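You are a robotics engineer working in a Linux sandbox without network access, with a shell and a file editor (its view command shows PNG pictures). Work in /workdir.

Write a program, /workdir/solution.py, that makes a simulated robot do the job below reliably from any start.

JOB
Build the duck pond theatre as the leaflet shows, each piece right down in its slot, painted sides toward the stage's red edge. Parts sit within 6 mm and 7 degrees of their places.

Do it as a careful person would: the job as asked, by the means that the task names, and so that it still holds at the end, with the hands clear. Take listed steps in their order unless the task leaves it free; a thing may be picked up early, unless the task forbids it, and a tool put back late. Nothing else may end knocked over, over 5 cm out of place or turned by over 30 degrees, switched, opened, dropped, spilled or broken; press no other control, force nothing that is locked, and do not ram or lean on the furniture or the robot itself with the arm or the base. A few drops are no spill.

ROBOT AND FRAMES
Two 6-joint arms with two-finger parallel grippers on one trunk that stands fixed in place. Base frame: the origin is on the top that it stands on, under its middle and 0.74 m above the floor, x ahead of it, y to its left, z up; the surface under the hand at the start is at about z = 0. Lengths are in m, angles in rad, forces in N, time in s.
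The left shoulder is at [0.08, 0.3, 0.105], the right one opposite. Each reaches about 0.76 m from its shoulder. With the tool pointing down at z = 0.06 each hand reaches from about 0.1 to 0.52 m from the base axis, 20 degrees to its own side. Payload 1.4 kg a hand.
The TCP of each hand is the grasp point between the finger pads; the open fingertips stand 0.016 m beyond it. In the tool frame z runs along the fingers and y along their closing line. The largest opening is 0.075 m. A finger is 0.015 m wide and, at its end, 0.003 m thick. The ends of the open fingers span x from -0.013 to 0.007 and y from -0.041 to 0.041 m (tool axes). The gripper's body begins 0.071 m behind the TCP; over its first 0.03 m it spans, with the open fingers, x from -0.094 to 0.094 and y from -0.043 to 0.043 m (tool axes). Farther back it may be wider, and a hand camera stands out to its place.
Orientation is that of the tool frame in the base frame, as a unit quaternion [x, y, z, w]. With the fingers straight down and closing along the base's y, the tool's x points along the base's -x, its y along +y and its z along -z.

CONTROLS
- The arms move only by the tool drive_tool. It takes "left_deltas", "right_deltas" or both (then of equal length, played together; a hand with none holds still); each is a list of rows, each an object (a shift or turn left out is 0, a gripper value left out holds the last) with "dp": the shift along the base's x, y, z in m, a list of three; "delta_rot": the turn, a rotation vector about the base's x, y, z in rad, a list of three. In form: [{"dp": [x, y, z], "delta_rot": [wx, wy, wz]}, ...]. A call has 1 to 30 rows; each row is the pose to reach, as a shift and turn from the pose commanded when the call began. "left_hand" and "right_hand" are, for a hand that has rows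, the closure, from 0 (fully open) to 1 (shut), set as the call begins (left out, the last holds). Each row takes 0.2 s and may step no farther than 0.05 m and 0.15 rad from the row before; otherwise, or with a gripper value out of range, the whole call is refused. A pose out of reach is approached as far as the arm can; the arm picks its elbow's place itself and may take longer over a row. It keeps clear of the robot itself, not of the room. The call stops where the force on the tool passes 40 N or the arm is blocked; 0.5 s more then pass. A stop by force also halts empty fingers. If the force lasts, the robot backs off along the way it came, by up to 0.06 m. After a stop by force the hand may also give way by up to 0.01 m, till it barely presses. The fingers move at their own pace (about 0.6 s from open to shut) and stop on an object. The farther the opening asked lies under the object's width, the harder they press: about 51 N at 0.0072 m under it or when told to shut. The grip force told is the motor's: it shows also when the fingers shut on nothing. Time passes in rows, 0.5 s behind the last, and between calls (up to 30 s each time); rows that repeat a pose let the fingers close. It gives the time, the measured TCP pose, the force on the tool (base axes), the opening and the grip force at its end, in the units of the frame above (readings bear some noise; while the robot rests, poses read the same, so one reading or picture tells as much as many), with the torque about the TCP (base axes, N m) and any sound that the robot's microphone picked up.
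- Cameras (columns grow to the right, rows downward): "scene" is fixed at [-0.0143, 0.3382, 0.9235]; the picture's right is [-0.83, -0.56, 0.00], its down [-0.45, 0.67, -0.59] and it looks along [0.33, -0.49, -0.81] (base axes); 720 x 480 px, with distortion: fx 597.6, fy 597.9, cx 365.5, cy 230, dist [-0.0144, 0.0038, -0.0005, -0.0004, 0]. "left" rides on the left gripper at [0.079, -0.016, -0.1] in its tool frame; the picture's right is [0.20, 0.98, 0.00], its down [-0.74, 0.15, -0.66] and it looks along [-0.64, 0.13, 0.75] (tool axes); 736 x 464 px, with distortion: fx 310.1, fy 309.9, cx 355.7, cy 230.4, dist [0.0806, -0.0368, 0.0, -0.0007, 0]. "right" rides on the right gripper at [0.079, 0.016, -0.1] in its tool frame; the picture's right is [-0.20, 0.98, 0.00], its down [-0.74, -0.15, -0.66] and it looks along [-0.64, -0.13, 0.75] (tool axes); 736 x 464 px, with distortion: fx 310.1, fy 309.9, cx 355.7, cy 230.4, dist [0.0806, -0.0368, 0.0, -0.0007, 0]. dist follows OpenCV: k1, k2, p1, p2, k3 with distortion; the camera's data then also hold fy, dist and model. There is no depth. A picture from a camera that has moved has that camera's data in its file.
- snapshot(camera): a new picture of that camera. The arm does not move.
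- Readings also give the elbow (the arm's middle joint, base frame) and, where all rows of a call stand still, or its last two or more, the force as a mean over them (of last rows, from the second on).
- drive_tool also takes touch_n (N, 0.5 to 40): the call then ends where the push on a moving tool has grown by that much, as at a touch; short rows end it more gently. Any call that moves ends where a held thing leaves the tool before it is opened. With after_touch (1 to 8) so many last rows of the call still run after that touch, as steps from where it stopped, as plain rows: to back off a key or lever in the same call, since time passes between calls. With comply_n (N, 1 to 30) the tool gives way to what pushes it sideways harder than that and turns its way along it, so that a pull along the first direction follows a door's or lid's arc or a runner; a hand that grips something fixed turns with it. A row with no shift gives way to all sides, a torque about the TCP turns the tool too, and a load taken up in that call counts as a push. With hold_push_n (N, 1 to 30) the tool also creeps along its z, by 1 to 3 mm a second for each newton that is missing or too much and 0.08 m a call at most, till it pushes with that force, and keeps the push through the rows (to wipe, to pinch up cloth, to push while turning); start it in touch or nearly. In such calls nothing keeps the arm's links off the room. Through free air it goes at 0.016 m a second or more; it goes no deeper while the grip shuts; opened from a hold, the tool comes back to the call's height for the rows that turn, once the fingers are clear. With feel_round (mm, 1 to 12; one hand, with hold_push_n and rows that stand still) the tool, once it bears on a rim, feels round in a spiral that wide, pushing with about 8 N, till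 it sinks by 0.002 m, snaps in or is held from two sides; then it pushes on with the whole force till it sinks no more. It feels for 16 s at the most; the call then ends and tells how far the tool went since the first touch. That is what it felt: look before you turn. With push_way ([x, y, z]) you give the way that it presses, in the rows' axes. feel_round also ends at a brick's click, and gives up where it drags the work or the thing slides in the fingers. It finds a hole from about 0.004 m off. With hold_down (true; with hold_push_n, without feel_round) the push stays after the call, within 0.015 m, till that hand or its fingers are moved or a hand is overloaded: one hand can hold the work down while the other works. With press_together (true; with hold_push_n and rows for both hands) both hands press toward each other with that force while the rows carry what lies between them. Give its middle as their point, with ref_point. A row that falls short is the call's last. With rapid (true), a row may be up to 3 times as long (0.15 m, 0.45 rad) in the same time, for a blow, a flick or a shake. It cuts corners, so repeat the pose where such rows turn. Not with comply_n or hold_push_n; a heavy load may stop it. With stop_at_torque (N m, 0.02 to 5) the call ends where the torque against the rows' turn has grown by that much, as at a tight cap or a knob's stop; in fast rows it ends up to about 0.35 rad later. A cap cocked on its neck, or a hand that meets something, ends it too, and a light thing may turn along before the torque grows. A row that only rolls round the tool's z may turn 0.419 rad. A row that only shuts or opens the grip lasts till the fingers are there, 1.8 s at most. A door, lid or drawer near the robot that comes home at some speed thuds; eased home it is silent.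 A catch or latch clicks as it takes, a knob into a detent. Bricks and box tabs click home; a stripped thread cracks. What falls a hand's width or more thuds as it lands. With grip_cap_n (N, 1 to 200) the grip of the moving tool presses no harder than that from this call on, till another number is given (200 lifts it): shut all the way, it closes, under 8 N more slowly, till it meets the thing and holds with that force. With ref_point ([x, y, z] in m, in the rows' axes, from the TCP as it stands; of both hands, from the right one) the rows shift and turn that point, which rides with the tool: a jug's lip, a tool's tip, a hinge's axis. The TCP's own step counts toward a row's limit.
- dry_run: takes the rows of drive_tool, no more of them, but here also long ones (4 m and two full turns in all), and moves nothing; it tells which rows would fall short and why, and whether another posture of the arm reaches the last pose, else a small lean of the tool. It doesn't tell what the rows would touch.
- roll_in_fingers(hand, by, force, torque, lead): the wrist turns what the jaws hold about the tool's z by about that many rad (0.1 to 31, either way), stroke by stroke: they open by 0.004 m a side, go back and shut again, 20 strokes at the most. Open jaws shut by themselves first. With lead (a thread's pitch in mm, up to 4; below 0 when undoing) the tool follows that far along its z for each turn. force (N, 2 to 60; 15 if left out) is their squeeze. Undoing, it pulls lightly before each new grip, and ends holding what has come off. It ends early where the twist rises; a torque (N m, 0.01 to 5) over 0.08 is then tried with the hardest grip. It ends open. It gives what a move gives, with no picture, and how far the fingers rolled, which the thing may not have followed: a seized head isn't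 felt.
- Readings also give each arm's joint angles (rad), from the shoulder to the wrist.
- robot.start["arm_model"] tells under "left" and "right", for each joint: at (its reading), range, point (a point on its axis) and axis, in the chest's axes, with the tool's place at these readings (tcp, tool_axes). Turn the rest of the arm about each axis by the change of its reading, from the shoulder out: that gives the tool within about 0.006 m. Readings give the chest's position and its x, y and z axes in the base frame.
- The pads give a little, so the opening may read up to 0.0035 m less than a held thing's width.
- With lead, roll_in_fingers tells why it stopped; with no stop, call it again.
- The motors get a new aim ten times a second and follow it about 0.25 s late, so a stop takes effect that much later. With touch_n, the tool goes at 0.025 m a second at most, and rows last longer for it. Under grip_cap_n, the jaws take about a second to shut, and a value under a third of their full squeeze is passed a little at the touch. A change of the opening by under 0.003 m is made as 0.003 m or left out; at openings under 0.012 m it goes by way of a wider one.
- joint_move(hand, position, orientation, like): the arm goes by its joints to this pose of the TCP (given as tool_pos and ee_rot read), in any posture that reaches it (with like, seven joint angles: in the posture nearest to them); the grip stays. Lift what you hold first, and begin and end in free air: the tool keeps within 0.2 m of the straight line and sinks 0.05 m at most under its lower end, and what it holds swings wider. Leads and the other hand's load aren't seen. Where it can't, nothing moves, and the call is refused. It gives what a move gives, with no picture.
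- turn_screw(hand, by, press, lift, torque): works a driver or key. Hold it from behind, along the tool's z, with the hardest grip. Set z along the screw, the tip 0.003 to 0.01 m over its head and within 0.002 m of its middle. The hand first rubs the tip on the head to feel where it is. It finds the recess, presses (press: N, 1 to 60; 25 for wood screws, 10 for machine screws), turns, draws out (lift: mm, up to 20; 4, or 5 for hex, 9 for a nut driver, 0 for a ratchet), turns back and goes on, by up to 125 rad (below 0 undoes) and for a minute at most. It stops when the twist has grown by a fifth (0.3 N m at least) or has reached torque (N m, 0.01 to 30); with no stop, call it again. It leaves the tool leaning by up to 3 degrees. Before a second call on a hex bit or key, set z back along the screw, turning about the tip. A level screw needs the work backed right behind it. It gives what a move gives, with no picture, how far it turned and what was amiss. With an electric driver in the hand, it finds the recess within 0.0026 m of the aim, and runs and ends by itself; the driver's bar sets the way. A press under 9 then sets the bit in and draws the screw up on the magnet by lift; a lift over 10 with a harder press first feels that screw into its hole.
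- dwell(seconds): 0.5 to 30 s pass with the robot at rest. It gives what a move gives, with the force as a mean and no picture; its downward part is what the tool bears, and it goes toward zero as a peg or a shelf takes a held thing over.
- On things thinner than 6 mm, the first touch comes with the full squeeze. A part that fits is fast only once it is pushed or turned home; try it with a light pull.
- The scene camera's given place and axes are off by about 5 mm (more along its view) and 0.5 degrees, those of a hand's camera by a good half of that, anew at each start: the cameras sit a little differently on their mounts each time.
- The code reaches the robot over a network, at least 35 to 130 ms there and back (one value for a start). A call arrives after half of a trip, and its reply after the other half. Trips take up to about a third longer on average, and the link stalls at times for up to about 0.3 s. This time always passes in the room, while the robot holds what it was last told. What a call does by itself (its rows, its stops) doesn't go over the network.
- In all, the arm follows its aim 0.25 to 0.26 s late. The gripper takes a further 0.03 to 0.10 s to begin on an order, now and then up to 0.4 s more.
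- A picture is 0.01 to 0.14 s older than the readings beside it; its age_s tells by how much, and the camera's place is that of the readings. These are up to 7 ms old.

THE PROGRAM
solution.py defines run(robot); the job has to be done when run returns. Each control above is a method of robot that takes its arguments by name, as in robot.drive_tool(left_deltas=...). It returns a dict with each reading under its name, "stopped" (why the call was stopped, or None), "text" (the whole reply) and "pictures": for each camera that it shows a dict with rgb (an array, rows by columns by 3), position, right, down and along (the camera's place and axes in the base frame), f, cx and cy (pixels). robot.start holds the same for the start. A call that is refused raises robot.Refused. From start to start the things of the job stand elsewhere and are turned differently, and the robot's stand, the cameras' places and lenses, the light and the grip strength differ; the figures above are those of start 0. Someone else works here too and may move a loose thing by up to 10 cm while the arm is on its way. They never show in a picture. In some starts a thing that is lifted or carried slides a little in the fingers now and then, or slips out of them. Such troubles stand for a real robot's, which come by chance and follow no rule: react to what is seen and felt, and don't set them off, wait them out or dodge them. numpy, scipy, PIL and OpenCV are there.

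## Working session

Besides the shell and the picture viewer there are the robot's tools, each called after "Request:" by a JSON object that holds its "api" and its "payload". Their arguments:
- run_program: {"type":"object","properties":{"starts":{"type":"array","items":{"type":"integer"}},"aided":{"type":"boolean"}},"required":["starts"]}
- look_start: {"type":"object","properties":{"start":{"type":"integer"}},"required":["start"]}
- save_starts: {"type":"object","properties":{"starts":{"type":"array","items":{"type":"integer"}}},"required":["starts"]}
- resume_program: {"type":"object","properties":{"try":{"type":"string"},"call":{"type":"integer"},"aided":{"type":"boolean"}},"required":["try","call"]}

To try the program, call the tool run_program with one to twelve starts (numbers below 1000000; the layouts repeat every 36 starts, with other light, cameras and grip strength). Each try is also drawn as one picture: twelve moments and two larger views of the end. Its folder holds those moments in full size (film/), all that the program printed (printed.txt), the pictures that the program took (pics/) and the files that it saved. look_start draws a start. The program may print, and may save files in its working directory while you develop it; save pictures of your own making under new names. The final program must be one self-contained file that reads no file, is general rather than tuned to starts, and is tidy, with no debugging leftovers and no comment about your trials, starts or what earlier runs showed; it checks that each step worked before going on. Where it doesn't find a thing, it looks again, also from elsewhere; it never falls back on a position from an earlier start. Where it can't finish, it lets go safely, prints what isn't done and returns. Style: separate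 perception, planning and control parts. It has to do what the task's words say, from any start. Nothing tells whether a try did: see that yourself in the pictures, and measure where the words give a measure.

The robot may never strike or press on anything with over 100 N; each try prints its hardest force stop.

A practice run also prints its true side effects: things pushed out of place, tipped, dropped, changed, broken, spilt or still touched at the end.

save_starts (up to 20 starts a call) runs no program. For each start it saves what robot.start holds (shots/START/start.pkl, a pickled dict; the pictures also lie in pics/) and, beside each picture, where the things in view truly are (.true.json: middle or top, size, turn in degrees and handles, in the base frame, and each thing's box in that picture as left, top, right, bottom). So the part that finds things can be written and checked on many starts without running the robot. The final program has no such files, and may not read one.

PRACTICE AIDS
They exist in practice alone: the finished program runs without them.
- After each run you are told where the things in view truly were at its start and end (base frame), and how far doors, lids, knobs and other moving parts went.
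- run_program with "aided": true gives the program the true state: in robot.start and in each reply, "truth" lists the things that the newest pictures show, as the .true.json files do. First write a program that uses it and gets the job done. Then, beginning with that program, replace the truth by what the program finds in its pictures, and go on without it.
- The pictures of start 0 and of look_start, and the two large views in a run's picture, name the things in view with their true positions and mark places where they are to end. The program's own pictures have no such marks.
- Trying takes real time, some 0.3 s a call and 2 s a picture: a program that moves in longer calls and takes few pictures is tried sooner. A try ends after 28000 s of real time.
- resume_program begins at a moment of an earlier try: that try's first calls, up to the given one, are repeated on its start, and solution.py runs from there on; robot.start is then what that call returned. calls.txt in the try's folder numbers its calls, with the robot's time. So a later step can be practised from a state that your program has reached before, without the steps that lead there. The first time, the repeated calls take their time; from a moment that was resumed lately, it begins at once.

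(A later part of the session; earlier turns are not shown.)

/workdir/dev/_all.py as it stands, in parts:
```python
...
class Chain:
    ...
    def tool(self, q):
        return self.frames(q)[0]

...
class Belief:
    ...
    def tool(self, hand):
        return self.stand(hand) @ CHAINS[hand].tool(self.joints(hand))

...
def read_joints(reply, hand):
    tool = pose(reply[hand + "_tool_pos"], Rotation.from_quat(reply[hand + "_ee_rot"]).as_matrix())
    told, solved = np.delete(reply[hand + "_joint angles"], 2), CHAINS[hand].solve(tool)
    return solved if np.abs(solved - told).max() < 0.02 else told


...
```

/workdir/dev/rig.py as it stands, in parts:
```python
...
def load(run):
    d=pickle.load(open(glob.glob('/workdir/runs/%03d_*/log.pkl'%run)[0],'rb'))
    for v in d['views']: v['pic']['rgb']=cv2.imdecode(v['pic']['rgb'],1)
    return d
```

```bash
cd /workdir; grep -A200 '^drive' runs/012_start7/printed.txt | cut -c1-110; python - <<'E'
import sys; sys.path.insert(0,'/workdir/dev')
from rig import *
d=pickle.load(open('runs/012_start0/log.pkl','rb'))
for n,kw,r in d['log'][-6:]:
    if n!='snapshot': print(n,r['left_joint angles'],read_joints(r,'left'),r['left_tool_pos'],[l for l in r['text'].split('\n') if ':' not in l[:24]])
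print(d['views'][-1]['commands'])
E
```

```text
drive [0, -0.5, 1, -0.5, 0, 0]
 4.0 1.2s   1.4   5.7 |  -2.2  -2.1 |   5.7  23.1 |  -2.4 -11.8 |   3.4  -9.5 |   2.7 -13.0
 1.0 1.2s  -0.2   5.9 |   1.2  -7.3 |   8.1  23.0 |   3.1 -18.8 |  -0.7  -8.9 |  -0.2 -12.8
 1.0 1.1s   0.2   5.8 |  -0.6 -10.7 |   1.4  29.7 |  -0.8 -22.0 |   0.1  -9.0 |   0.1 -12.9
 1.0 1.2s  -0.3   6.0 |   1.1 -15.8 |  23.8  13.9 | -12.1 -14.0 |  -1.2  -7.7 |  -2.1 -10.9
 0.3 1.2s   0.3   5.7 |   0.1 -17.1 |  -0.2  16.5 |   0.0 -15.2 |   0.2  -7.9 |   0.2 -11.1
 0.3 1.1s   0.2   5.5 |  -0.5 -17.8 |   1.3  17.6 |  -0.8 -15.6 |   0.1  -8.0 |   0.1 -11.3
 0.3 1.2s   0.5   5.0 |  -3.0 -16.0 |   9.9  10.1 |  -7.0  -9.7 |   0.3  -8.4 |   0.4 -11.7
-4.0 1.2s  -0.1   5.1 |   2.3  -2.3 |  -3.9 -18.1 |   3.1   3.1 |  -1.2  -7.1 |   0.1 -11.8
-1.0 1.1s   0.4   4.7 |  -1.6   3.4 |   2.9 -28.9 |  -3.0  10.1 |   0.4  -7.6 |  -2.3  -9.5
-1.0 1.2s   0.5   4.3 |   2.6   4.7 | -15.8 -21.1 |   4.1  10.0 |   1.6  -9.1 |   0.4  -9.9
-1.0 1.1s  -0.7   4.9 |   1.1   7.6 |  -2.0 -27.1 |   1.3  12.7 |  -3.0  -6.1 |   0.4 -10.3
-1.0 1.2s   1.1   3.8 |  -3.0  14.6 |  -8.9 -26.3 |  -1.4  18.2 |   4.5 -10.5 |   1.8 -12.1
-0.3 1.2s   0.3   3.5 |   0.3  15.5 |  -0.9 -27.8 |   0.5  18.8 |   0.2 -10.7 |   0.2 -12.4
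-0.3 1.1s   0.0   3.5 |   0.2  16.5 |  -0.7 -29.5 |   0.5  19.5 |   0.0 -10.7 |   0.0 -12.4
-0.3 1.2s  -0.6   4.0 |   1.4  16.3 |  -6.7 -25.2 |   4.1  16.6 |  -2.9  -7.8 |  -2.1 -10.3
 0.0 1.2s   0.1   3.9 |   0.7  15.6 |  -1.5 -23.6 |   0.8  15.8 |   0.1  -7.9 |   0.1 -10.4
drive [0, 0, 1, -1, 0, 0]
 4.0 1.1s   0.1   3.8 |  -2.7  18.3 |   5.6   2.7 |  -9.0  -7.3 |  -1.0  -6.9 |   0.5 -10.9
 1.0 1.2s   0.5   3.3 |   2.6  15.8 |  -0.5  11.3 |  -2.1 -13.1 |   0.3  -7.3 |   0.4 -11.3
 1.0 1.1s  -0.3   3.6 |   0.1  15.7 |  11.8   7.4 | -11.8  -9.3 |  -0.2  -7.1 |  -0.2 -11.1
 1.0 1.2s   0.6   3.0 |  -5.1  20.8 |  22.1  -6.6 | -17.1  -0.2 |   0.4  -7.5 |   0.5 -11.6
 0.3 1.2s   0.1   2.9 |   0.3  20.5 |  -0.1  -4.1 |  -0.2  -2.4 |   0.1  -7.6 |   0.1 -11.6
 0.3 1.1s  -0.5   3.4 |   1.2  19.3 |   3.3  -5.0 |  -4.4  -0.4 |  -0.3  -7.2 |  -0.4 -11.3
 0.3 1.2s   0.1   3.3 |   0.3  19.0 |  -0.1  -2.5 |  -0.2  -2.5 |   0.1  -7.3 |   0.1 -11.4
-4.0 1.3s  -0.2   3.4 |   1.1  17.8 |  -3.0 -31.5 |   6.7  22.8 |  -0.5  -6.8 |   0.1 -11.5
-1.0 1.2s   0.2   3.3 |  -0.1  17.9 |  -0.7 -38.8 |   0.7  30.0 |   0.1  -6.9 |   0.1 -11.6
-1.0 1.2s  -0.0   3.3 |   1.4  16.5 | -11.9 -34.9 |  13.8  24.2 |   0.7  -7.7 |   0.0 -11.6
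-1.0 1.1s   1.0   2.2 |  -0.4  16.9 |  -2.4 -40.6 |   5.3  27.0 |   1.0  -8.6 |   0.3 -11.9
-1.0 1.2s  -1.3   3.5 |  -0.5  17.4 |  -8.0 -40.6 |   8.0  26.9 |  -2.9  -5.8 |  -2.1  -9.8
-0.3 1.1s   1.0   2.5 |   0.9  16.5 |  -8.4 -34.6 |   5.2  24.1 |   1.4  -7.1 |   0.0  -9.9
-0.3 1.2s  -0.9   3.4 |  -1.3  17.8 |  -7.2 -29.7 |   6.0  20.6 |  -0.9  -6.2 |  -0.2  -9.6
-0.3 1.2s   0.6   2.9 |  -1.7  19.5 |   2.7 -34.8 |  -0.3  23.3 |   2.4  -8.6 |   1.6 -11.2
 0.0 1.1s  -0.3   3.2 |   3.3  16.2 |  -6.8 -28.0 |   5.1  18.2 |  -1.3  -7.3 |   0.0 -11.2
drive [0, 1, 0, 0, 0, 0]
 4.0 1.2s  -0.2   3.3 |  24.8  23.4 | -13.5 -14.5 |   2.0  16.1 |  -0.7  -6.5 |  -1.4  -9.8
 1.0 1.1s   0.1   3.2 |   4.0  27.4 |   2.2 -16.7 |  -1.6  17.7 |  -1.4  -5.2 |  -2.1  -7.7
 1.0 1.2s   0.5   2.7 |  17.1  18.2 |  -6.2 -10.5 |   8.8   8.9 |  -0.2  -4.9 |   0.1  -7.8
 1.0 1.2s  -0.3   3.0 |   5.0  21.2 |   1.2 -11.7 |   1.9   7.0 |   0.2  -5.1 |   0.1  -7.9
 0.3 1.1s   0.2   2.7 |   0.5  23.1 |   0.4 -12.0 |  -0.9   7.9 |   0.2  -5.3 |   0.2  -8.1
 0.3 1.2s   0.1   2.6 |   0.3  25.2 |  -0.2 -11.9 |  -0.2   8.1 |   0.1  -5.3 |   0.1  -8.2
 0.3 1.2s   0.0   2.6 |  -0.2  27.7 |   0.7 -12.6 |  -0.5   8.6 |   0.0  -5.3 |   0.0  -8.2
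-4.0 1.1s   0.1   2.5 |   1.2  -5.5 |  -5.8  -6.8 |   4.4   4.2 |  -0.9  -4.4 |  -2.4  -5.8
-1.0 1.2s   0.3   2.2 |   0.1 -13.6 |  -2.2  -4.6 |   2.0   2.2 |   0.2  -4.6 |   0.3  -6.1
-1.0 1.1s   0.0   2.2 |  -3.8 -17.8 |   6.2 -10.8 |  -5.1   7.3 |  -0.3  -4.3 |   0.5  -6.6
-1.0 1.2s   0.6   1.6 |   0.4 -26.2 |  -9.9  -1.0 |   7.3  -0.0 |   2.1  -6.4 |   2.1  -8.7
-1.0 1.2s  -0.3   1.9 |  -2.9 -31.3 |   4.7  -5.6 |  -3.2   3.2 |   1.0  -7.3 |  -0.4  -8.3
-0.3 1.1s  -0.2   2.1 |   2.1 -35.8 |  -4.6  -1.0 |   2.3   0.9 |  -3.2  -4.1 |   0.2  -8.5
-0.3 1.2s  -0.0   2.1 | -16.5 -21.7 |  -2.7   1.7 |   2.5  -1.7 |   0.3  -4.5 |  -2.1  -6.4
-0.3 1.3s  -0.3   2.4 |   0.1 -24.2 |  -0.5   2.3 |   0.5  -2.2 |  -0.2  -4.3 |  -0.2  -6.2
 0.0 1.2s   0.6   1.9 |  -2.9 -21.3 |   5.5  -3.2 |  -4.2   2.0 |   1.5  -5.8 |   0.2  -6.4
drive [0.3, 0, 0, 0, 0.6, 0.6]
 4.0 1.1s   3.9   7.6 |   0.8 -22.1 |  -2.5  -0.7 |   2.3  -0.3 |   5.0   8.5 |   4.7   8.1
 1.0 1.2s   0.2   9.8 |  -0.0 -22.1 |  -0.8   0.1 |   0.8  -1.1 |   0.1  13.1 |   0.1  12.7
 1.0 1.1s   3.5   8.7 |  -0.5 -21.6 |   0.7  -0.6 |  -0.2  -0.9 |   4.3  13.7 |   3.9  13.6
 1.0 1.2s   2.5   8.7 |   0.6 -22.2 |  -1.9   1.3 |   1.1  -2.0 |   8.8   9.7 |   8.8   9.6
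 0.3 1.2s   0.3   9.1 |   0.3 -22.6 |  -1.0   2.2 |   0.6  -2.6 |   0.2  10.9 |   0.2  10.8
 0.3 1.1s   0.3   9.5 |  -0.6 -22.0 |   0.6   1.7 |  -0.1  -2.6 |   0.2  12.1 |   0.3  12.0
 0.3 1.2s   0.5   9.7 |   1.4 -23.4 |  -2.7   4.4 |   1.3  -3.8 |   0.3  13.2 |   0.4  13.0
-4.0 1.2s  -0.2   0.2 |  -2.6 -20.8 |   4.5  -0.1 |  -3.4  -0.5 |   1.1  -7.0 |  -0.4  -5.8
-1.0 1.1s  -0.4  -1.8 |  -1.6 -19.2 |   2.6  -2.7 |  -1.0   0.5 |  -0.2 -11.6 |  -0.3 -10.3
-1.0 1.2s  -2.5  -1.7 |  -1.2 -18.0 |   2.7  -5.4 |  -2.3   2.8 |  -2.0 -14.4 |  -6.4  -8.7
-1.0 1.2s  -2.0  -2.1 |   1.7 -19.7 |  -3.7  -1.6 |   2.9  -0.1 |  -7.5 -11.7 |  -2.1 -11.4
-1.0 1.1s  -0.1  -4.4 |  -0.5 -19.2 |   0.9  -2.5 |  -0.3   0.2 |  -0.1 -16.4 |  -0.1 -16.1
-0.3 1.2s   0.0  -5.1 |   0.2 -19.4 |  -0.7  -1.8 |   0.5  -0.3 |   0.0 -17.8 |   0.0 -17.5
-0.3 1.2s  -0.5  -5.3 |  -0.8 -18.5 |   1.6  -3.4 |  -1.0   0.7 |  -1.9 -17.4 |  -8.6 -10.4
-0.3 1.1s  -0.3  -5.7 |   0.5 -19.0 |  -2.0  -1.4 |   1.6  -0.9 |  -0.2 -18.6 |  -0.2 -11.6
 0.0 1.2s  -0.5  -5.2 |  -1.4 -17.6 |   2.9  -4.2 |  -2.5   1.6 |  -1.8 -16.8 |   0.3 -11.9
joint [0, -0.5, 1, -0.5, 0, 0]
 4.0 0.8s  -0.4  -4.8 |   0.1 -33.7 |   7.2  20.6 |   3.0 -17.4 |  -0.0 -16.8 |  -1.0 -10.9
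 1.0 0.7s   0.5  -5.3 |  -4.0 -33.7 |  11.1  17.4 |  -5.8 -15.6 |  -7.0  -9.7 |  -3.9  -7.0
 1.0 0.8s  -0.2  -5.1 |  -7.6 -30.1 |  15.2  10.2 |  -6.0 -13.6 |  -1.3  -8.4 |   0.0  -7.1
 1.0 0.8s  -0.2  -4.9 |   1.4 -35.5 |  -2.8  21.0 |   1.4 -19.0 |  -0.1  -8.3 |  -0.2  -6.9
 0.3 0.7s   0.0  -4.9 |   0.0 -36.7 |   0.0  23.4 |   0.0 -20.2 |   0.0  -8.3 |   0.0  -6.9
 0.3 0.8s  -0.3  -4.6 |   0.1 -37.9 |  -0.5  26.3 |   0.5 -21.9 |  -0.2  -8.1 |  -0.2  -6.6
 0.3 0.8s  -0.2  -4.4 |  -8.5 -30.7 |  17.4  11.3 |  -8.9 -14.2 |  -0.1  -8.0 |  -0.2  -6.5
-4.0 0.8s  -0.0  -4.4 |   0.9 -15.5 |  -1.4 -19.3 |   0.6   1.2 |  -0.0  -8.0 |  -0.0  -6.4
-1.0 0.7s   0.2  -4.6 |   0.7 -12.2 | -13.3 -14.0 |  -2.5   7.7 |   0.3  -8.3 |   0.7  -7.1
-1.0 0.8s   0.0  -4.6 |   0.2  -8.3 |  -0.7 -21.3 |   0.5  11.2 |   0.0  -8.3 |   0.0  -7.1
-1.0 0.8s  -0.9  -3.7 |  -1.0  -3.4 | -13.8 -15.6 |   3.5  11.7 |  -1.7  -6.6 |  -1.0  -6.1
-1.0 0.7s  -0.1  -3.6 |  -0.3   0.9 |   0.1 -23.7 |   0.2  15.5 |  -0.1  -6.5 |  -0.1  -6.1
-0.3 0.8s   0.2  -3.8 |   3.4  -1.3 | -18.3  -7.8 |  10.6   6.1 |   1.0  -7.5 |   0.5  -6.5
-0.3 0.8s  -0.1  -3.8 |  -1.6   1.5 |   3.1 -13.3 |  -1.5   8.7 |  -0.0  -7.5 |  -0.1  -6.5
-0.3 0.7s  -0.2  -3.6 |   0.6   2.1 |  -1.4 -14.3 |   0.9   9.1 |  -0.1  -7.3 |  -0.1  -6.3
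 0.0 0.8s   0.0  -3.6 |   0.2   1.9 |  -0.8 -13.5 |   0.6   8.5 |   0.0  -7.3 |   0.0  -6.3
joint [0, 0, 1, -1, 0, 0]
 4.0 0.8s  -0.3  -3.3 |  -1.5   3.4 |   4.2  14.3 |  -6.4 -17.1 |  -0.4  -7.0 |   1.6  -7.9
 1.0 0.8s   0.8  -4.1 |   4.8  -1.4 |  -3.6  25.9 |  -2.4 -22.7 |   1.1  -8.1 |  -1.4  -6.5
 1.0 0.7s  -1.7  -2.4 |  -2.2   0.9 |   9.5  24.4 |  -8.7 -22.0 |  -3.0  -5.0 |  -1.1  -5.4
 1.0 0.8s   0.4  -2.8 |  -3.5   4.3 |  22.1  10.3 | -15.9 -14.1 |   1.6  -6.7 |   2.2  -7.6
 0.3 0.8s   0.2  -3.0 |   1.2   3.1 |  -2.2  14.9 |  -0.1 -16.4 |   0.7  -7.4 |  -1.9  -5.7
 0.3 0.7s   0.5  -3.6 |   0.7   2.4 |  -1.4  18.7 |  -0.9 -17.9 |   1.5  -8.9 |   0.2  -5.9
 0.3 0.8s  -1.2  -2.4 |   0.5   1.9 |  -0.2  21.3 |  -0.4 -19.9 |  -3.9  -5.0 |  -0.5  -5.3
-4.0 0.8s   0.5  -2.8 |   0.4   1.5 |  -1.9  -8.8 |   3.2   8.9 |   2.2  -7.2 |   0.2  -5.5
-1.0 0.7s  -0.0  -2.8 |  -2.2   3.8 |   4.7 -21.5 |   2.3  14.5 |  -0.4  -6.8 |   0.2  -5.7
-1.0 0.8s  -0.6  -2.3 |   1.5   2.3 | -14.9 -14.6 |   9.8  12.8 |  -0.5  -6.3 |   1.4  -7.1
-1.0 0.8s   0.8  -3.0 |   0.9   1.3 |  -9.1 -13.5 |  11.3   9.4 |   1.3  -7.6 |   0.6  -7.7
-1.0 0.8s  -0.6  -2.4 |  -4.0   5.3 |  -2.6 -18.9 |   1.9  15.5 |  -0.0  -7.5 |  -0.7  -7.0
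-0.3 0.8s   0.3  -2.7 |  -0.6   5.9 |   0.6 -21.8 |  -0.0  17.9 |   0.2  -7.8 |   0.3  -7.3
-0.3 0.7s  -0.7  -2.1 |   1.9   4.0 |  -4.1 -20.1 |   5.7  14.7 |   0.3  -8.1 |  -0.5  -6.8
-0.3 0.8s   0.2  -2.3 |  -0.1   4.1 |  -8.7 -13.8 |   5.9  11.1 |  -1.2  -6.9 |  -1.7  -5.1
 0.0 0.8s  -0.6  -1.7 |   0.6   3.5 |  -1.3 -12.4 |   1.9   9.3 |  -1.0  -5.9 |   1.6  -6.7
joint [0, 1, 0, 0, 0, 0]
 4.0 0.7s   1.1  -2.8 |   7.7  27.8 |   0.9 -13.3 |  -0.7   9.9 |   1.1  -7.0 |   1.1  -7.8
 1.0 0.8s   0.5  -3.2 |  16.2  19.5 |  -3.6  -9.7 |   4.1   5.9 |   2.0  -9.0 |  -0.3  -7.5
 1.0 0.8s  -0.8  -2.4 |   0.7  26.8 |   0.5 -10.2 |   0.9   4.9 |  -2.2  -6.8 |  -2.3  -5.2
 1.0 0.8s   0.4  -2.8 |  14.8  20.0 |   0.1 -10.2 |  -1.1   6.0 |  -1.4  -5.5 |   0.5  -5.7
 0.3 0.7s   0.4  -3.2 |   1.2  21.2 |  -2.6  -7.6 |   2.6   3.4 |   2.7  -8.1 |   2.0  -7.7
 0.3 0.8s  -0.2  -3.0 |   0.2  23.4 |   0.1  -7.7 |  -0.2   3.7 |  -0.1  -8.0 |  -0.1  -7.5
 0.3 0.8s  -0.4  -2.7 |  -1.4  27.2 |   3.3 -11.0 |  -3.1   6.8 |  -2.7  -5.3 |  -2.0  -5.5
-4.0 0.7s  -0.4  -2.3 |  -2.5  -2.3 |   0.0 -11.1 |   0.6   6.2 |   1.4  -6.8 |   1.3  -6.9
-1.0 0.8s  -0.4  -1.9 |   1.8 -12.0 | -10.2  -0.8 |   5.7   0.5 |  -1.5  -5.2 |  -2.2  -4.7
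-1.0 0.8s   0.2  -2.1 |   1.4 -21.4 | -13.5  12.7 |  10.7 -10.2 |   2.2  -7.5 |   2.3  -7.0
-1.0 0.8s  -0.5  -1.6 |   1.1 -30.5 |  -0.5  13.2 |   1.5 -11.7 |  -2.0  -5.5 |  -2.1  -4.9
-1.0 0.7s   1.0  -2.6 |  -2.6 -35.8 |   3.2   9.9 |  -2.9  -8.8 |   1.4  -6.9 |   0.1  -5.0
-0.3 0.8s  -0.7  -1.9 |  -0.6 -37.7 |   0.6   9.4 |   0.2  -9.0 |  -0.4  -6.4 |  -0.6  -4.5
-0.3 0.7s  -0.2  -1.7 | -13.4 -26.7 |   7.6   1.8 |  -3.7  -5.3 |   1.6  -8.0 |   1.7  -6.2
-0.3 0.8s   0.1  -1.8 |  -3.6 -25.5 |   3.3  -1.5 |  -3.0  -2.3 |  -0.7  -7.3 |   0.0  -6.3
 0.0 0.8s   0.0  -1.8 |   0.0 -25.5 |   0.0  -1.5 |   0.0  -2.3 |   0.0  -7.3 |   0.0  -6.3
joint [0.3, 0, 0, 0, 0.6, 0.6]
 4.0 0.7s   4.5   3.4 |   2.3 -27.8 |  -5.3   3.8 |   4.1  -6.4 |   1.1  10.7 |   1.9  11.1
 1.0 0.8s   1.4   4.4 |  -1.8 -25.9 |   2.6   1.3 |  -1.8  -4.6 |   8.7   6.8 |   5.9  10.0
 1.0 0.8s  -0.7   7.5 |  -1.0 -25.0 |   2.3  -1.0 |  -1.6  -3.0 |   0.1  11.5 |   1.3  13.5
 1.0 0.7s   3.1   6.8 |  -0.2 -24.7 |   0.0  -1.0 |  -0.1  -2.9 |   9.2   7.1 |   9.3   9.0
 0.3 0.8s   0.4   7.1 |   2.1 -26.8 |  -4.4   3.4 |   3.5  -6.4 |   1.7   6.8 |  -0.4  10.9
 0.3 0.8s   0.0   7.9 |   0.2 -27.1 |  -0.8   4.2 |   0.6  -6.9 |   0.0   8.2 |   0.0  12.3
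 0.3 0.7s   0.4   8.2 |   0.9 -27.9 |  -1.9   6.1 |   0.9  -7.9 |   0.3   9.4 |   0.3  13.4
-4.0 0.8s  -1.6   0.2 |  -4.4 -23.5 |   8.2  -2.1 |  -5.4  -2.4 |   0.7 -10.5 |   0.3  -6.1
-1.0 0.8s  -2.6   0.3 |  -0.2 -23.3 |   0.3  -2.4 |  -0.5  -2.0 |  -5.7  -9.6 |  -0.4 -10.6
-1.0 0.7s  -1.4  -0.7 |  -1.9 -21.4 |   2.7  -5.1 |  -2.6   0.7 |  -5.4  -9.0 |  -3.9 -11.5
-1.0 0.8s   0.4  -3.5 |   1.5 -22.9 |  -4.3  -0.8 |   2.7  -2.0 |   1.3 -15.1 |  -4.8 -11.4
-1.0 0.7s  -1.1  -4.9 |   1.3 -24.2 |  -2.5   1.7 |   1.0  -3.0 | -10.0  -9.9 |  -4.9 -11.4
-0.3 0.8s   0.2  -5.8 |  -0.2 -24.0 |  -0.1   1.8 |   0.2  -3.3 |   0.1 -11.5 |   0.1 -12.9
-0.3 0.8s  -0.3  -6.2 |  -0.1 -23.9 |   0.2   1.5 |  -0.0  -3.2 |  -0.2 -12.7 |  -0.2 -14.1
-0.3 0.7s   0.0  -6.9 |   0.4 -24.3 |  -1.6   3.1 |   1.1  -4.4 |   0.0 -14.2 |   0.0 -15.6
 0.0 0.8s  -0.7  -6.2 |  -1.1 -23.2 |   2.3   0.8 |  -2.2  -2.1 |  -1.9 -12.2 |   0.1 -15.7
calls 190 real 255 in calls 239 cpu 17
drive_tool [0.527, -0.482, 0.0, 1.862, 1.042, 1.765, 0.55] [ 0.5252 -0.4809  1.8606  1.0446  1.7615  0.5478] [0.2873, 0.1787, 0.2378] ["left joints allow a turn about the tool's z of: [2.793, -1.571]"]
drive_tool [0.527, -0.482, 0.0, 1.862, 1.044, 1.766, 0.55] [ 0.5262 -0.4818  1.8614  1.0436  1.7656  0.5494] [0.2875, 0.179, 0.2379] ["left joints allow a turn about the tool's z of: [2.793, -1.571]"]
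drive_tool [0.541, -0.272, 0.0, 1.742, 0.735, 2.056, 1.014] [ 0.5415 -0.2726  1.7431  0.7335  2.0557  1.0133] [0.3958, 0.1499, 0.2836] ["left joints allow a turn about the tool's z of: [3.142, -0.873]"]
drive_tool [0.541, -0.272, 0.0, 1.742, 0.735, 2.056, 1.014] [ 0.5417 -0.2725  1.7425  0.7333  2.0565  1.0136] [0.3959, 0.1499, 0.2839] ["left joints allow a turn about the tool's z of: [3.142, -0.873]"]
{'left': array([ 0.5467, -0.2623,  1.7222,  0.7187,  2.0759,  1.0304]), 'right': array([-0.7509, -0.3591,  1.4543,  1.0808,  1.5519, -0.0452])}
```

```bash
cd /workdir; cat > /tmp/a.py <<'E'
import sys; sys.path.insert(0,'/workdir/dev')
from rig import *
d=pickle.load(open('runs/012_start7/log.pkl','rb')); c=CHAINS['left']
L=d['log'][-129:]
told=np.array([np.delete(r['left_joint angles'],2) for n,kw,r in L]); P=np.array([r['left_tool_pos'] for n,kw,r in L])
res=(P-c.tool(told)[:,:3,3])*1000; print('pos - fk(told): mean',res.mean(0),'sd',res.std(0))
cmd=None
for i,(n,kw,r) in enumerate(L[::-1]): pass
steps=[np.array(w)*k*.008 for m in (0,1) for w in ([0,-.5,1,-.5,0,0],[0,0,1,-1,0,0],[0,1,0,0,0,0],[.3,0,0,0,.6,.6]) for k in (4,1,1,1,.3,.3,.3,-4,-1,-1,-1,-1,-.3,-.3,-.3,0)]
last=np.delete(L[-1][1]['like'],2); C=np.cumsum(steps,0); C+=last-C[-1]
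for i in list(range(0,48))+list(range(64,112)):
    if i%16==0: print()
    print(L[i+1][0][0],' | '.join('%5.1f %3.0f %5.1f'%(1000*steps[i][j],1000*(told[i+1]-told[i])[j],1000*(C[i]-told[i+1])[j]) for j in range(1,4)),res[i+1].round(1))
E
python /tmp/a.py
```

```text
pos - fk(told): mean [ 0.0505 -0.0378 -0.0296] sd [0.2819 0.2541 0.4344]

d -16.0  -1  -1.5 |  32.0   2  23.3 | -16.0   0 -12.8 [-0.2 -0.4 -0.3]
d  -4.0   0  -5.5 |   8.0  12  19.3 |  -4.0   0 -16.8 [-0.2 -0.4  0.1]
d  -4.0   0  -9.5 |   8.0   0  27.3 |  -4.0   0 -20.8 [-0.3 -0.4  0. ]
d  -4.0   0 -13.5 |   8.0  26   9.3 |  -4.0 -14 -10.8 [0.7 0.2 0.1]
d  -1.2   0 -14.7 |   2.4   0  11.7 |  -1.2  -1 -11.0 [ 0.4  0.3 -0.1]
d  -1.2   0 -15.9 |   2.4   0  14.1 |  -1.2   0 -12.2 [ 0.3  0.3 -0.2]
d  -1.2   0 -17.1 |   2.4   5  11.5 |  -1.2  -2 -11.4 [0.2 0.  0.2]
d  16.0   0  -1.1 | -32.0   0 -20.5 |  16.0   0   4.6 [ 0.1 -0.1  0.1]
d   4.0   0   2.9 |  -8.0   0 -28.5 |   4.0   0   8.6 [ 0.1 -0.2  0.2]
d   4.0   0   6.9 |  -8.0 -10 -26.5 |   4.0   0  12.6 [ 0.2 -0.3  0.4]
d   4.0   0  10.9 |  -8.0  -2 -32.5 |   4.0   0  16.6 [-0.1 -0.2 -0.2]
d   4.0   0  14.9 |  -8.0 -14 -26.5 |   4.0   2  18.6 [-0.1 -0.1 -0.3]
d   1.2   0  16.1 |  -2.4   0 -28.9 |   1.2   0  19.8 [-0.2 -0.2 -0.2]
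d   1.2   0  17.3 |  -2.4   0 -31.3 |   1.2   0  21.0 [-0.2 -0.2 -0.1]
d   1.2   0  18.5 |  -2.4  -5 -28.7 |   1.2   3  19.2 [-0.3 -0.3 -0.2]
d  -0.0   0  18.5 |   0.0   0 -28.7 |  -0.0   0  19.2 [-0.3 -0.4 -0.1]

d   0.0   1  17.5 |  32.0   0   3.3 | -32.0  -5  -7.8 [0.3 0.2 0.3]
d   0.0   0  17.5 |   8.0   3   8.3 |  -8.0  -4 -11.8 [ 0.3 -0.1  0. ]
d   0.0   0  17.5 |   8.0  11   5.3 |  -8.0 -12  -7.8 [ 0.3  0.1 -0.3]
d   0.0   0  17.5 |   8.0  12   1.3 |  -8.0  -9  -6.8 [ 0.   0.  -0.3]
d   0.0   0  17.5 |   2.4   0   3.7 |  -2.4  -1  -8.2 [-0.1  0.1 -0.6]
d   0.0   0  17.5 |   2.4   5   1.1 |  -2.4  -6  -4.6 [ 0.1  0.2 -0.8]
d   0.0   0  17.5 |   2.4   0   3.5 |  -2.4   0  -7.0 [ 0.1  0.1 -0.9]
d   0.0   0  17.5 | -32.0   0 -28.5 |  32.0   6  19.0 [ 0.3 -0.2 -0.4]
d   0.0   0  17.5 |  -8.0   0 -36.5 |   8.0   0  27.0 [ 0.2 -0.2 -0.2]
d   0.0   0  17.5 |  -8.0 -10 -34.5 |   8.0  12  23.0 [ 0.3 -0.1 -0.5]
d   0.0   0  17.5 |  -8.0  -2 -40.5 |   8.0   5  26.0 [-0.1 -0.3 -0.3]
d   0.0   0  17.5 |  -8.0 -10 -38.5 |   8.0   9  25.0 [ 0.1 -0.  -0.5]
d  -0.0   0  17.5 |  -2.4  -7 -33.9 |   2.4   3  24.4 [-0.3 -0.1 -0.8]
d  -0.0   0  17.5 |  -2.4  -9 -27.3 |   2.4   7  19.8 [-0.   0.2 -0.6]
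d  -0.0   0  17.5 |  -2.4   0 -29.7 |   2.4   2  20.2 [ 0.   0.2 -0.5]
d   0.0   0  17.5 |   0.0   0 -29.7 |   0.0   0  20.2 [ 0.   0.1 -0.3]

d  32.0  27  22.5 |   0.0 -18 -11.7 |   0.0   7  13.2 [ 0.4  0.  -0.2]
d   8.0   5  25.5 |   0.0   0 -11.7 |   0.0  -2  15.2 [-0.   0.3 -0.5]
d   8.0  14  19.5 |   0.0   0 -11.7 |   0.0   6   9.2 [-0.1 -0.2 -0.3]
d   8.0   7  20.5 |   0.0   0 -11.7 |   0.0   1   8.2 [-0.2  0.3  0.2]
d   2.4   0  22.9 |   0.0   0 -11.7 |   0.0   0   8.2 [ 0.3  0.3 -0.1]
d   2.4   0  25.3 |   0.0   0 -11.7 |   0.0   0   8.2 [ 0.3  0.2 -0.2]
d   2.4   0  27.7 |   0.0   0 -11.7 |   0.0   0   8.2 [ 0.3  0.2 -0.3]
d -32.0   0  -4.3 |   0.0  -1 -10.7 |   0.0   2   6.2 [0.4 0.  0.5]
d  -8.0   0 -12.3 |   0.0   0 -10.7 |   0.0   0   6.2 [0.2 0.  1. ]
d  -8.0  -2 -18.3 |   0.0  -2  -8.7 |   0.0   0   6.2 [-0.   0.1 -0.3]
d  -8.0  -2 -24.3 |   0.0  -7  -1.7 |   0.0   5   1.2 [-0.   0.  -0.9]
d  -8.0   0 -32.3 |   0.0   0  -1.7 |   0.0   0   1.2 [ 0.1  0.2 -0.7]
d  -2.4   0 -34.7 |  -0.0   0  -1.7 |  -0.0   2  -0.8 [ 0.2 -0.4 -0.1]
d  -2.4 -17 -20.1 |  -0.0   0  -1.7 |  -0.0   0  -0.8 [ 0.2 -0.3  0.3]
d  -2.4   0 -22.5 |  -0.0   0  -1.7 |  -0.0   0  -0.8 [ 0.3 -0.2  0.4]
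d   0.0   0 -22.5 |   0.0   0  -1.7 |   0.0   0  -0.8 [ 0.2 -0.2  0.4]

j -16.0  -1 -33.5 |  32.0  12  18.3 | -16.0   0 -14.8 [0.6 0.6 0.4]
j  -4.0  -2 -35.5 |   8.0   7  19.3 |  -4.0  -1 -17.8 [-0.2 -0.2  0.5]
j  -4.0  -7 -32.5 |   8.0  14  13.3 |  -4.0  -6 -15.8 [-0.5 -0.1  0.4]
j  -4.0   0 -36.5 |   8.0   0  21.3 |  -4.0  -1 -18.8 [-0.4 -0.   0.4]
j  -1.2   0 -37.7 |   2.4   0  23.7 |  -1.2   0 -20.0 [-0.4 -0.1  0.5]
j  -1.2  -2 -36.9 |   2.4   0  26.1 |  -1.2   0 -21.2 [-0.3 -0.1 -0.5]
j  -1.2  -7 -31.1 |   2.4  16  12.5 |  -1.2  -7 -15.4 [-0.1 -0.1 -0. ]
j  16.0   0 -15.1 | -32.0   0 -19.5 |  16.0   0   0.6 [ 0.3 -0.1 -0.1]
j   4.0   0 -11.1 |  -8.0 -14 -13.5 |   4.0   0   4.6 [ 0.4 -0.5 -0.4]
j   4.0   0  -7.1 |  -8.0   0 -21.5 |   4.0   0   8.6 [ 0.4 -0.5 -0.3]
j   4.0   0  -3.1 |  -8.0 -16 -13.5 |   4.0   1  11.6 [ 0.1  0.4 -0.9]
j   4.0   0   0.9 |  -8.0   0 -21.5 |   4.0   2  13.6 [ 0.4  0.1 -0.5]
j   1.2   0   2.1 |  -2.4 -12 -11.9 |   1.2   5   9.8 [ 0.4  0.2 -0.8]
j   1.2   2   1.3 |  -2.4   0 -14.3 |   1.2   2   9.0 [0.4 0.2 0.4]
j   1.2   0   2.5 |  -2.4   0 -16.7 |   1.2   0  10.2 [0.5 0.2 0.5]
j  -0.0   0   2.5 |   0.0   0 -16.7 |  -0.0   0  10.2 [0.5 0.2 0.6]

j   0.0   0   2.5 |  32.0   0  15.3 | -32.0  -3 -18.8 [0.6 0.2 0.4]
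j   0.0   0   2.5 |   8.0   5  18.3 |  -8.0  -7 -19.8 [-0.2 -1.   0.3]
j   0.0   0   2.5 |   8.0   5  21.3 |  -8.0  -7 -20.8 [-0.1 -0.3  0.2]
j   0.0   0   2.5 |   8.0  14  15.3 |  -8.0  -9 -19.8 [-0.1 -0.4 -0.1]
j   0.0   0   2.5 |   2.4   0  17.7 |  -2.4  -4 -18.2 [-0.3 -0.1 -0.5]
j   0.0   0   2.5 |   2.4   2  18.1 |  -2.4  -3 -17.6 [-0.3 -0.2  0.1]
j   0.0   0   2.5 |   2.4   0  20.5 |  -2.4   0 -20.0 [-0.2 -0.2  0.1]
j   0.0   0   2.5 | -32.0   0 -11.5 |  32.0   2  10.0 [-0.  -0.2  0.3]
j   0.0   0   2.5 |  -8.0   0 -19.5 |   8.0   7  11.0 [ 0.  -0.4  0.4]
j   0.0   0   2.5 |  -8.0 -12 -15.5 |   8.0   7  12.0 [ 0.1 -0.2  0.3]
j   0.0   0   2.5 |  -8.0  -7 -16.5 |   8.0   8  12.0 [-0.3 -0.1  0.2]
j   0.0   0   2.5 |  -8.0 -12 -12.5 |   8.0   9  11.0 [-0.   0.1 -0.3]
j  -0.0   0   2.5 |  -2.4   0 -14.9 |   2.4   2  11.4 [ 0.  -0.2  0.1]
j  -0.0   0   2.5 |  -2.4   0 -17.3 |   2.4   3  10.8 [ 0.5 -0.1  0.2]
j  -0.0   0   2.5 |  -2.4  -7 -12.7 |   2.4   4   9.2 [ 0.1 -0.   0.7]
j   0.0   0   2.5 |   0.0   0 -12.7 |   0.0   0   9.2 [0.1 0.2 0.7]

j  32.0   7  27.5 |   0.0   0 -12.7 |   0.0   0   9.2 [-0.2 -0.2  0. ]
j   8.0  16  19.5 |   0.0   0 -12.7 |   0.0   3   6.2 [ 0.1 -0.4  1. ]
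j   8.0   0  27.5 |   0.0   0 -12.7 |   0.0   0   6.2 [ 0.1 -0.1  0.4]
j   8.0  15  20.5 |   0.0  -2 -10.7 |   0.0   0   6.2 [-0.4 -0.2 -0. ]
j   2.4   0  22.9 |   0.0   2 -12.7 |   0.0   0   6.2 [-0.1 -0.4  0.6]
j   2.4   0  25.3 |   0.0  -2 -10.7 |   0.0   0   6.2 [-0.2 -0.1 -0.2]
j   2.4   0  27.7 |   0.0   0 -10.7 |   0.0   0   6.2 [-0.3 -0.2 -0.2]
j -32.0  -1  -3.3 |   0.0  -2  -8.7 |   0.0   2   4.2 [ 0.   0.  -0.1]
j  -8.0   0 -11.3 |   0.0  -7  -1.7 |   0.0   3   1.2 [ 0.   0.1 -0.1]
j  -8.0   0 -19.3 |   0.0 -10   8.3 |   0.0   7  -5.8 [ 0.1  0.3 -0.1]
j  -8.0   0 -27.3 |   0.0   3   5.3 |   0.0   0  -5.8 [0.2 0.2 0.5]
j  -8.0  -2 -33.3 |   0.0  -1   6.3 |   0.0   2  -7.8 [ 0.2 -0.4 -0.2]
j  -2.4   0 -35.7 |  -0.0   0   6.3 |  -0.0   0  -7.8 [ 0.4 -0.1 -0.1]
j  -2.4 -12 -26.1 |  -0.0   5   1.3 |  -0.0  -3  -4.8 [-0.4 -0.3 -0.2]
j  -2.4  -2 -26.5 |  -0.0   2  -0.7 |  -0.0  -2  -2.8 [-0.6 -0.3  0.3]
j   0.0   0 -26.5 |   0.0   0  -0.7 |   0.0   0  -2.8 [-0.6 -0.3  0.3]
```

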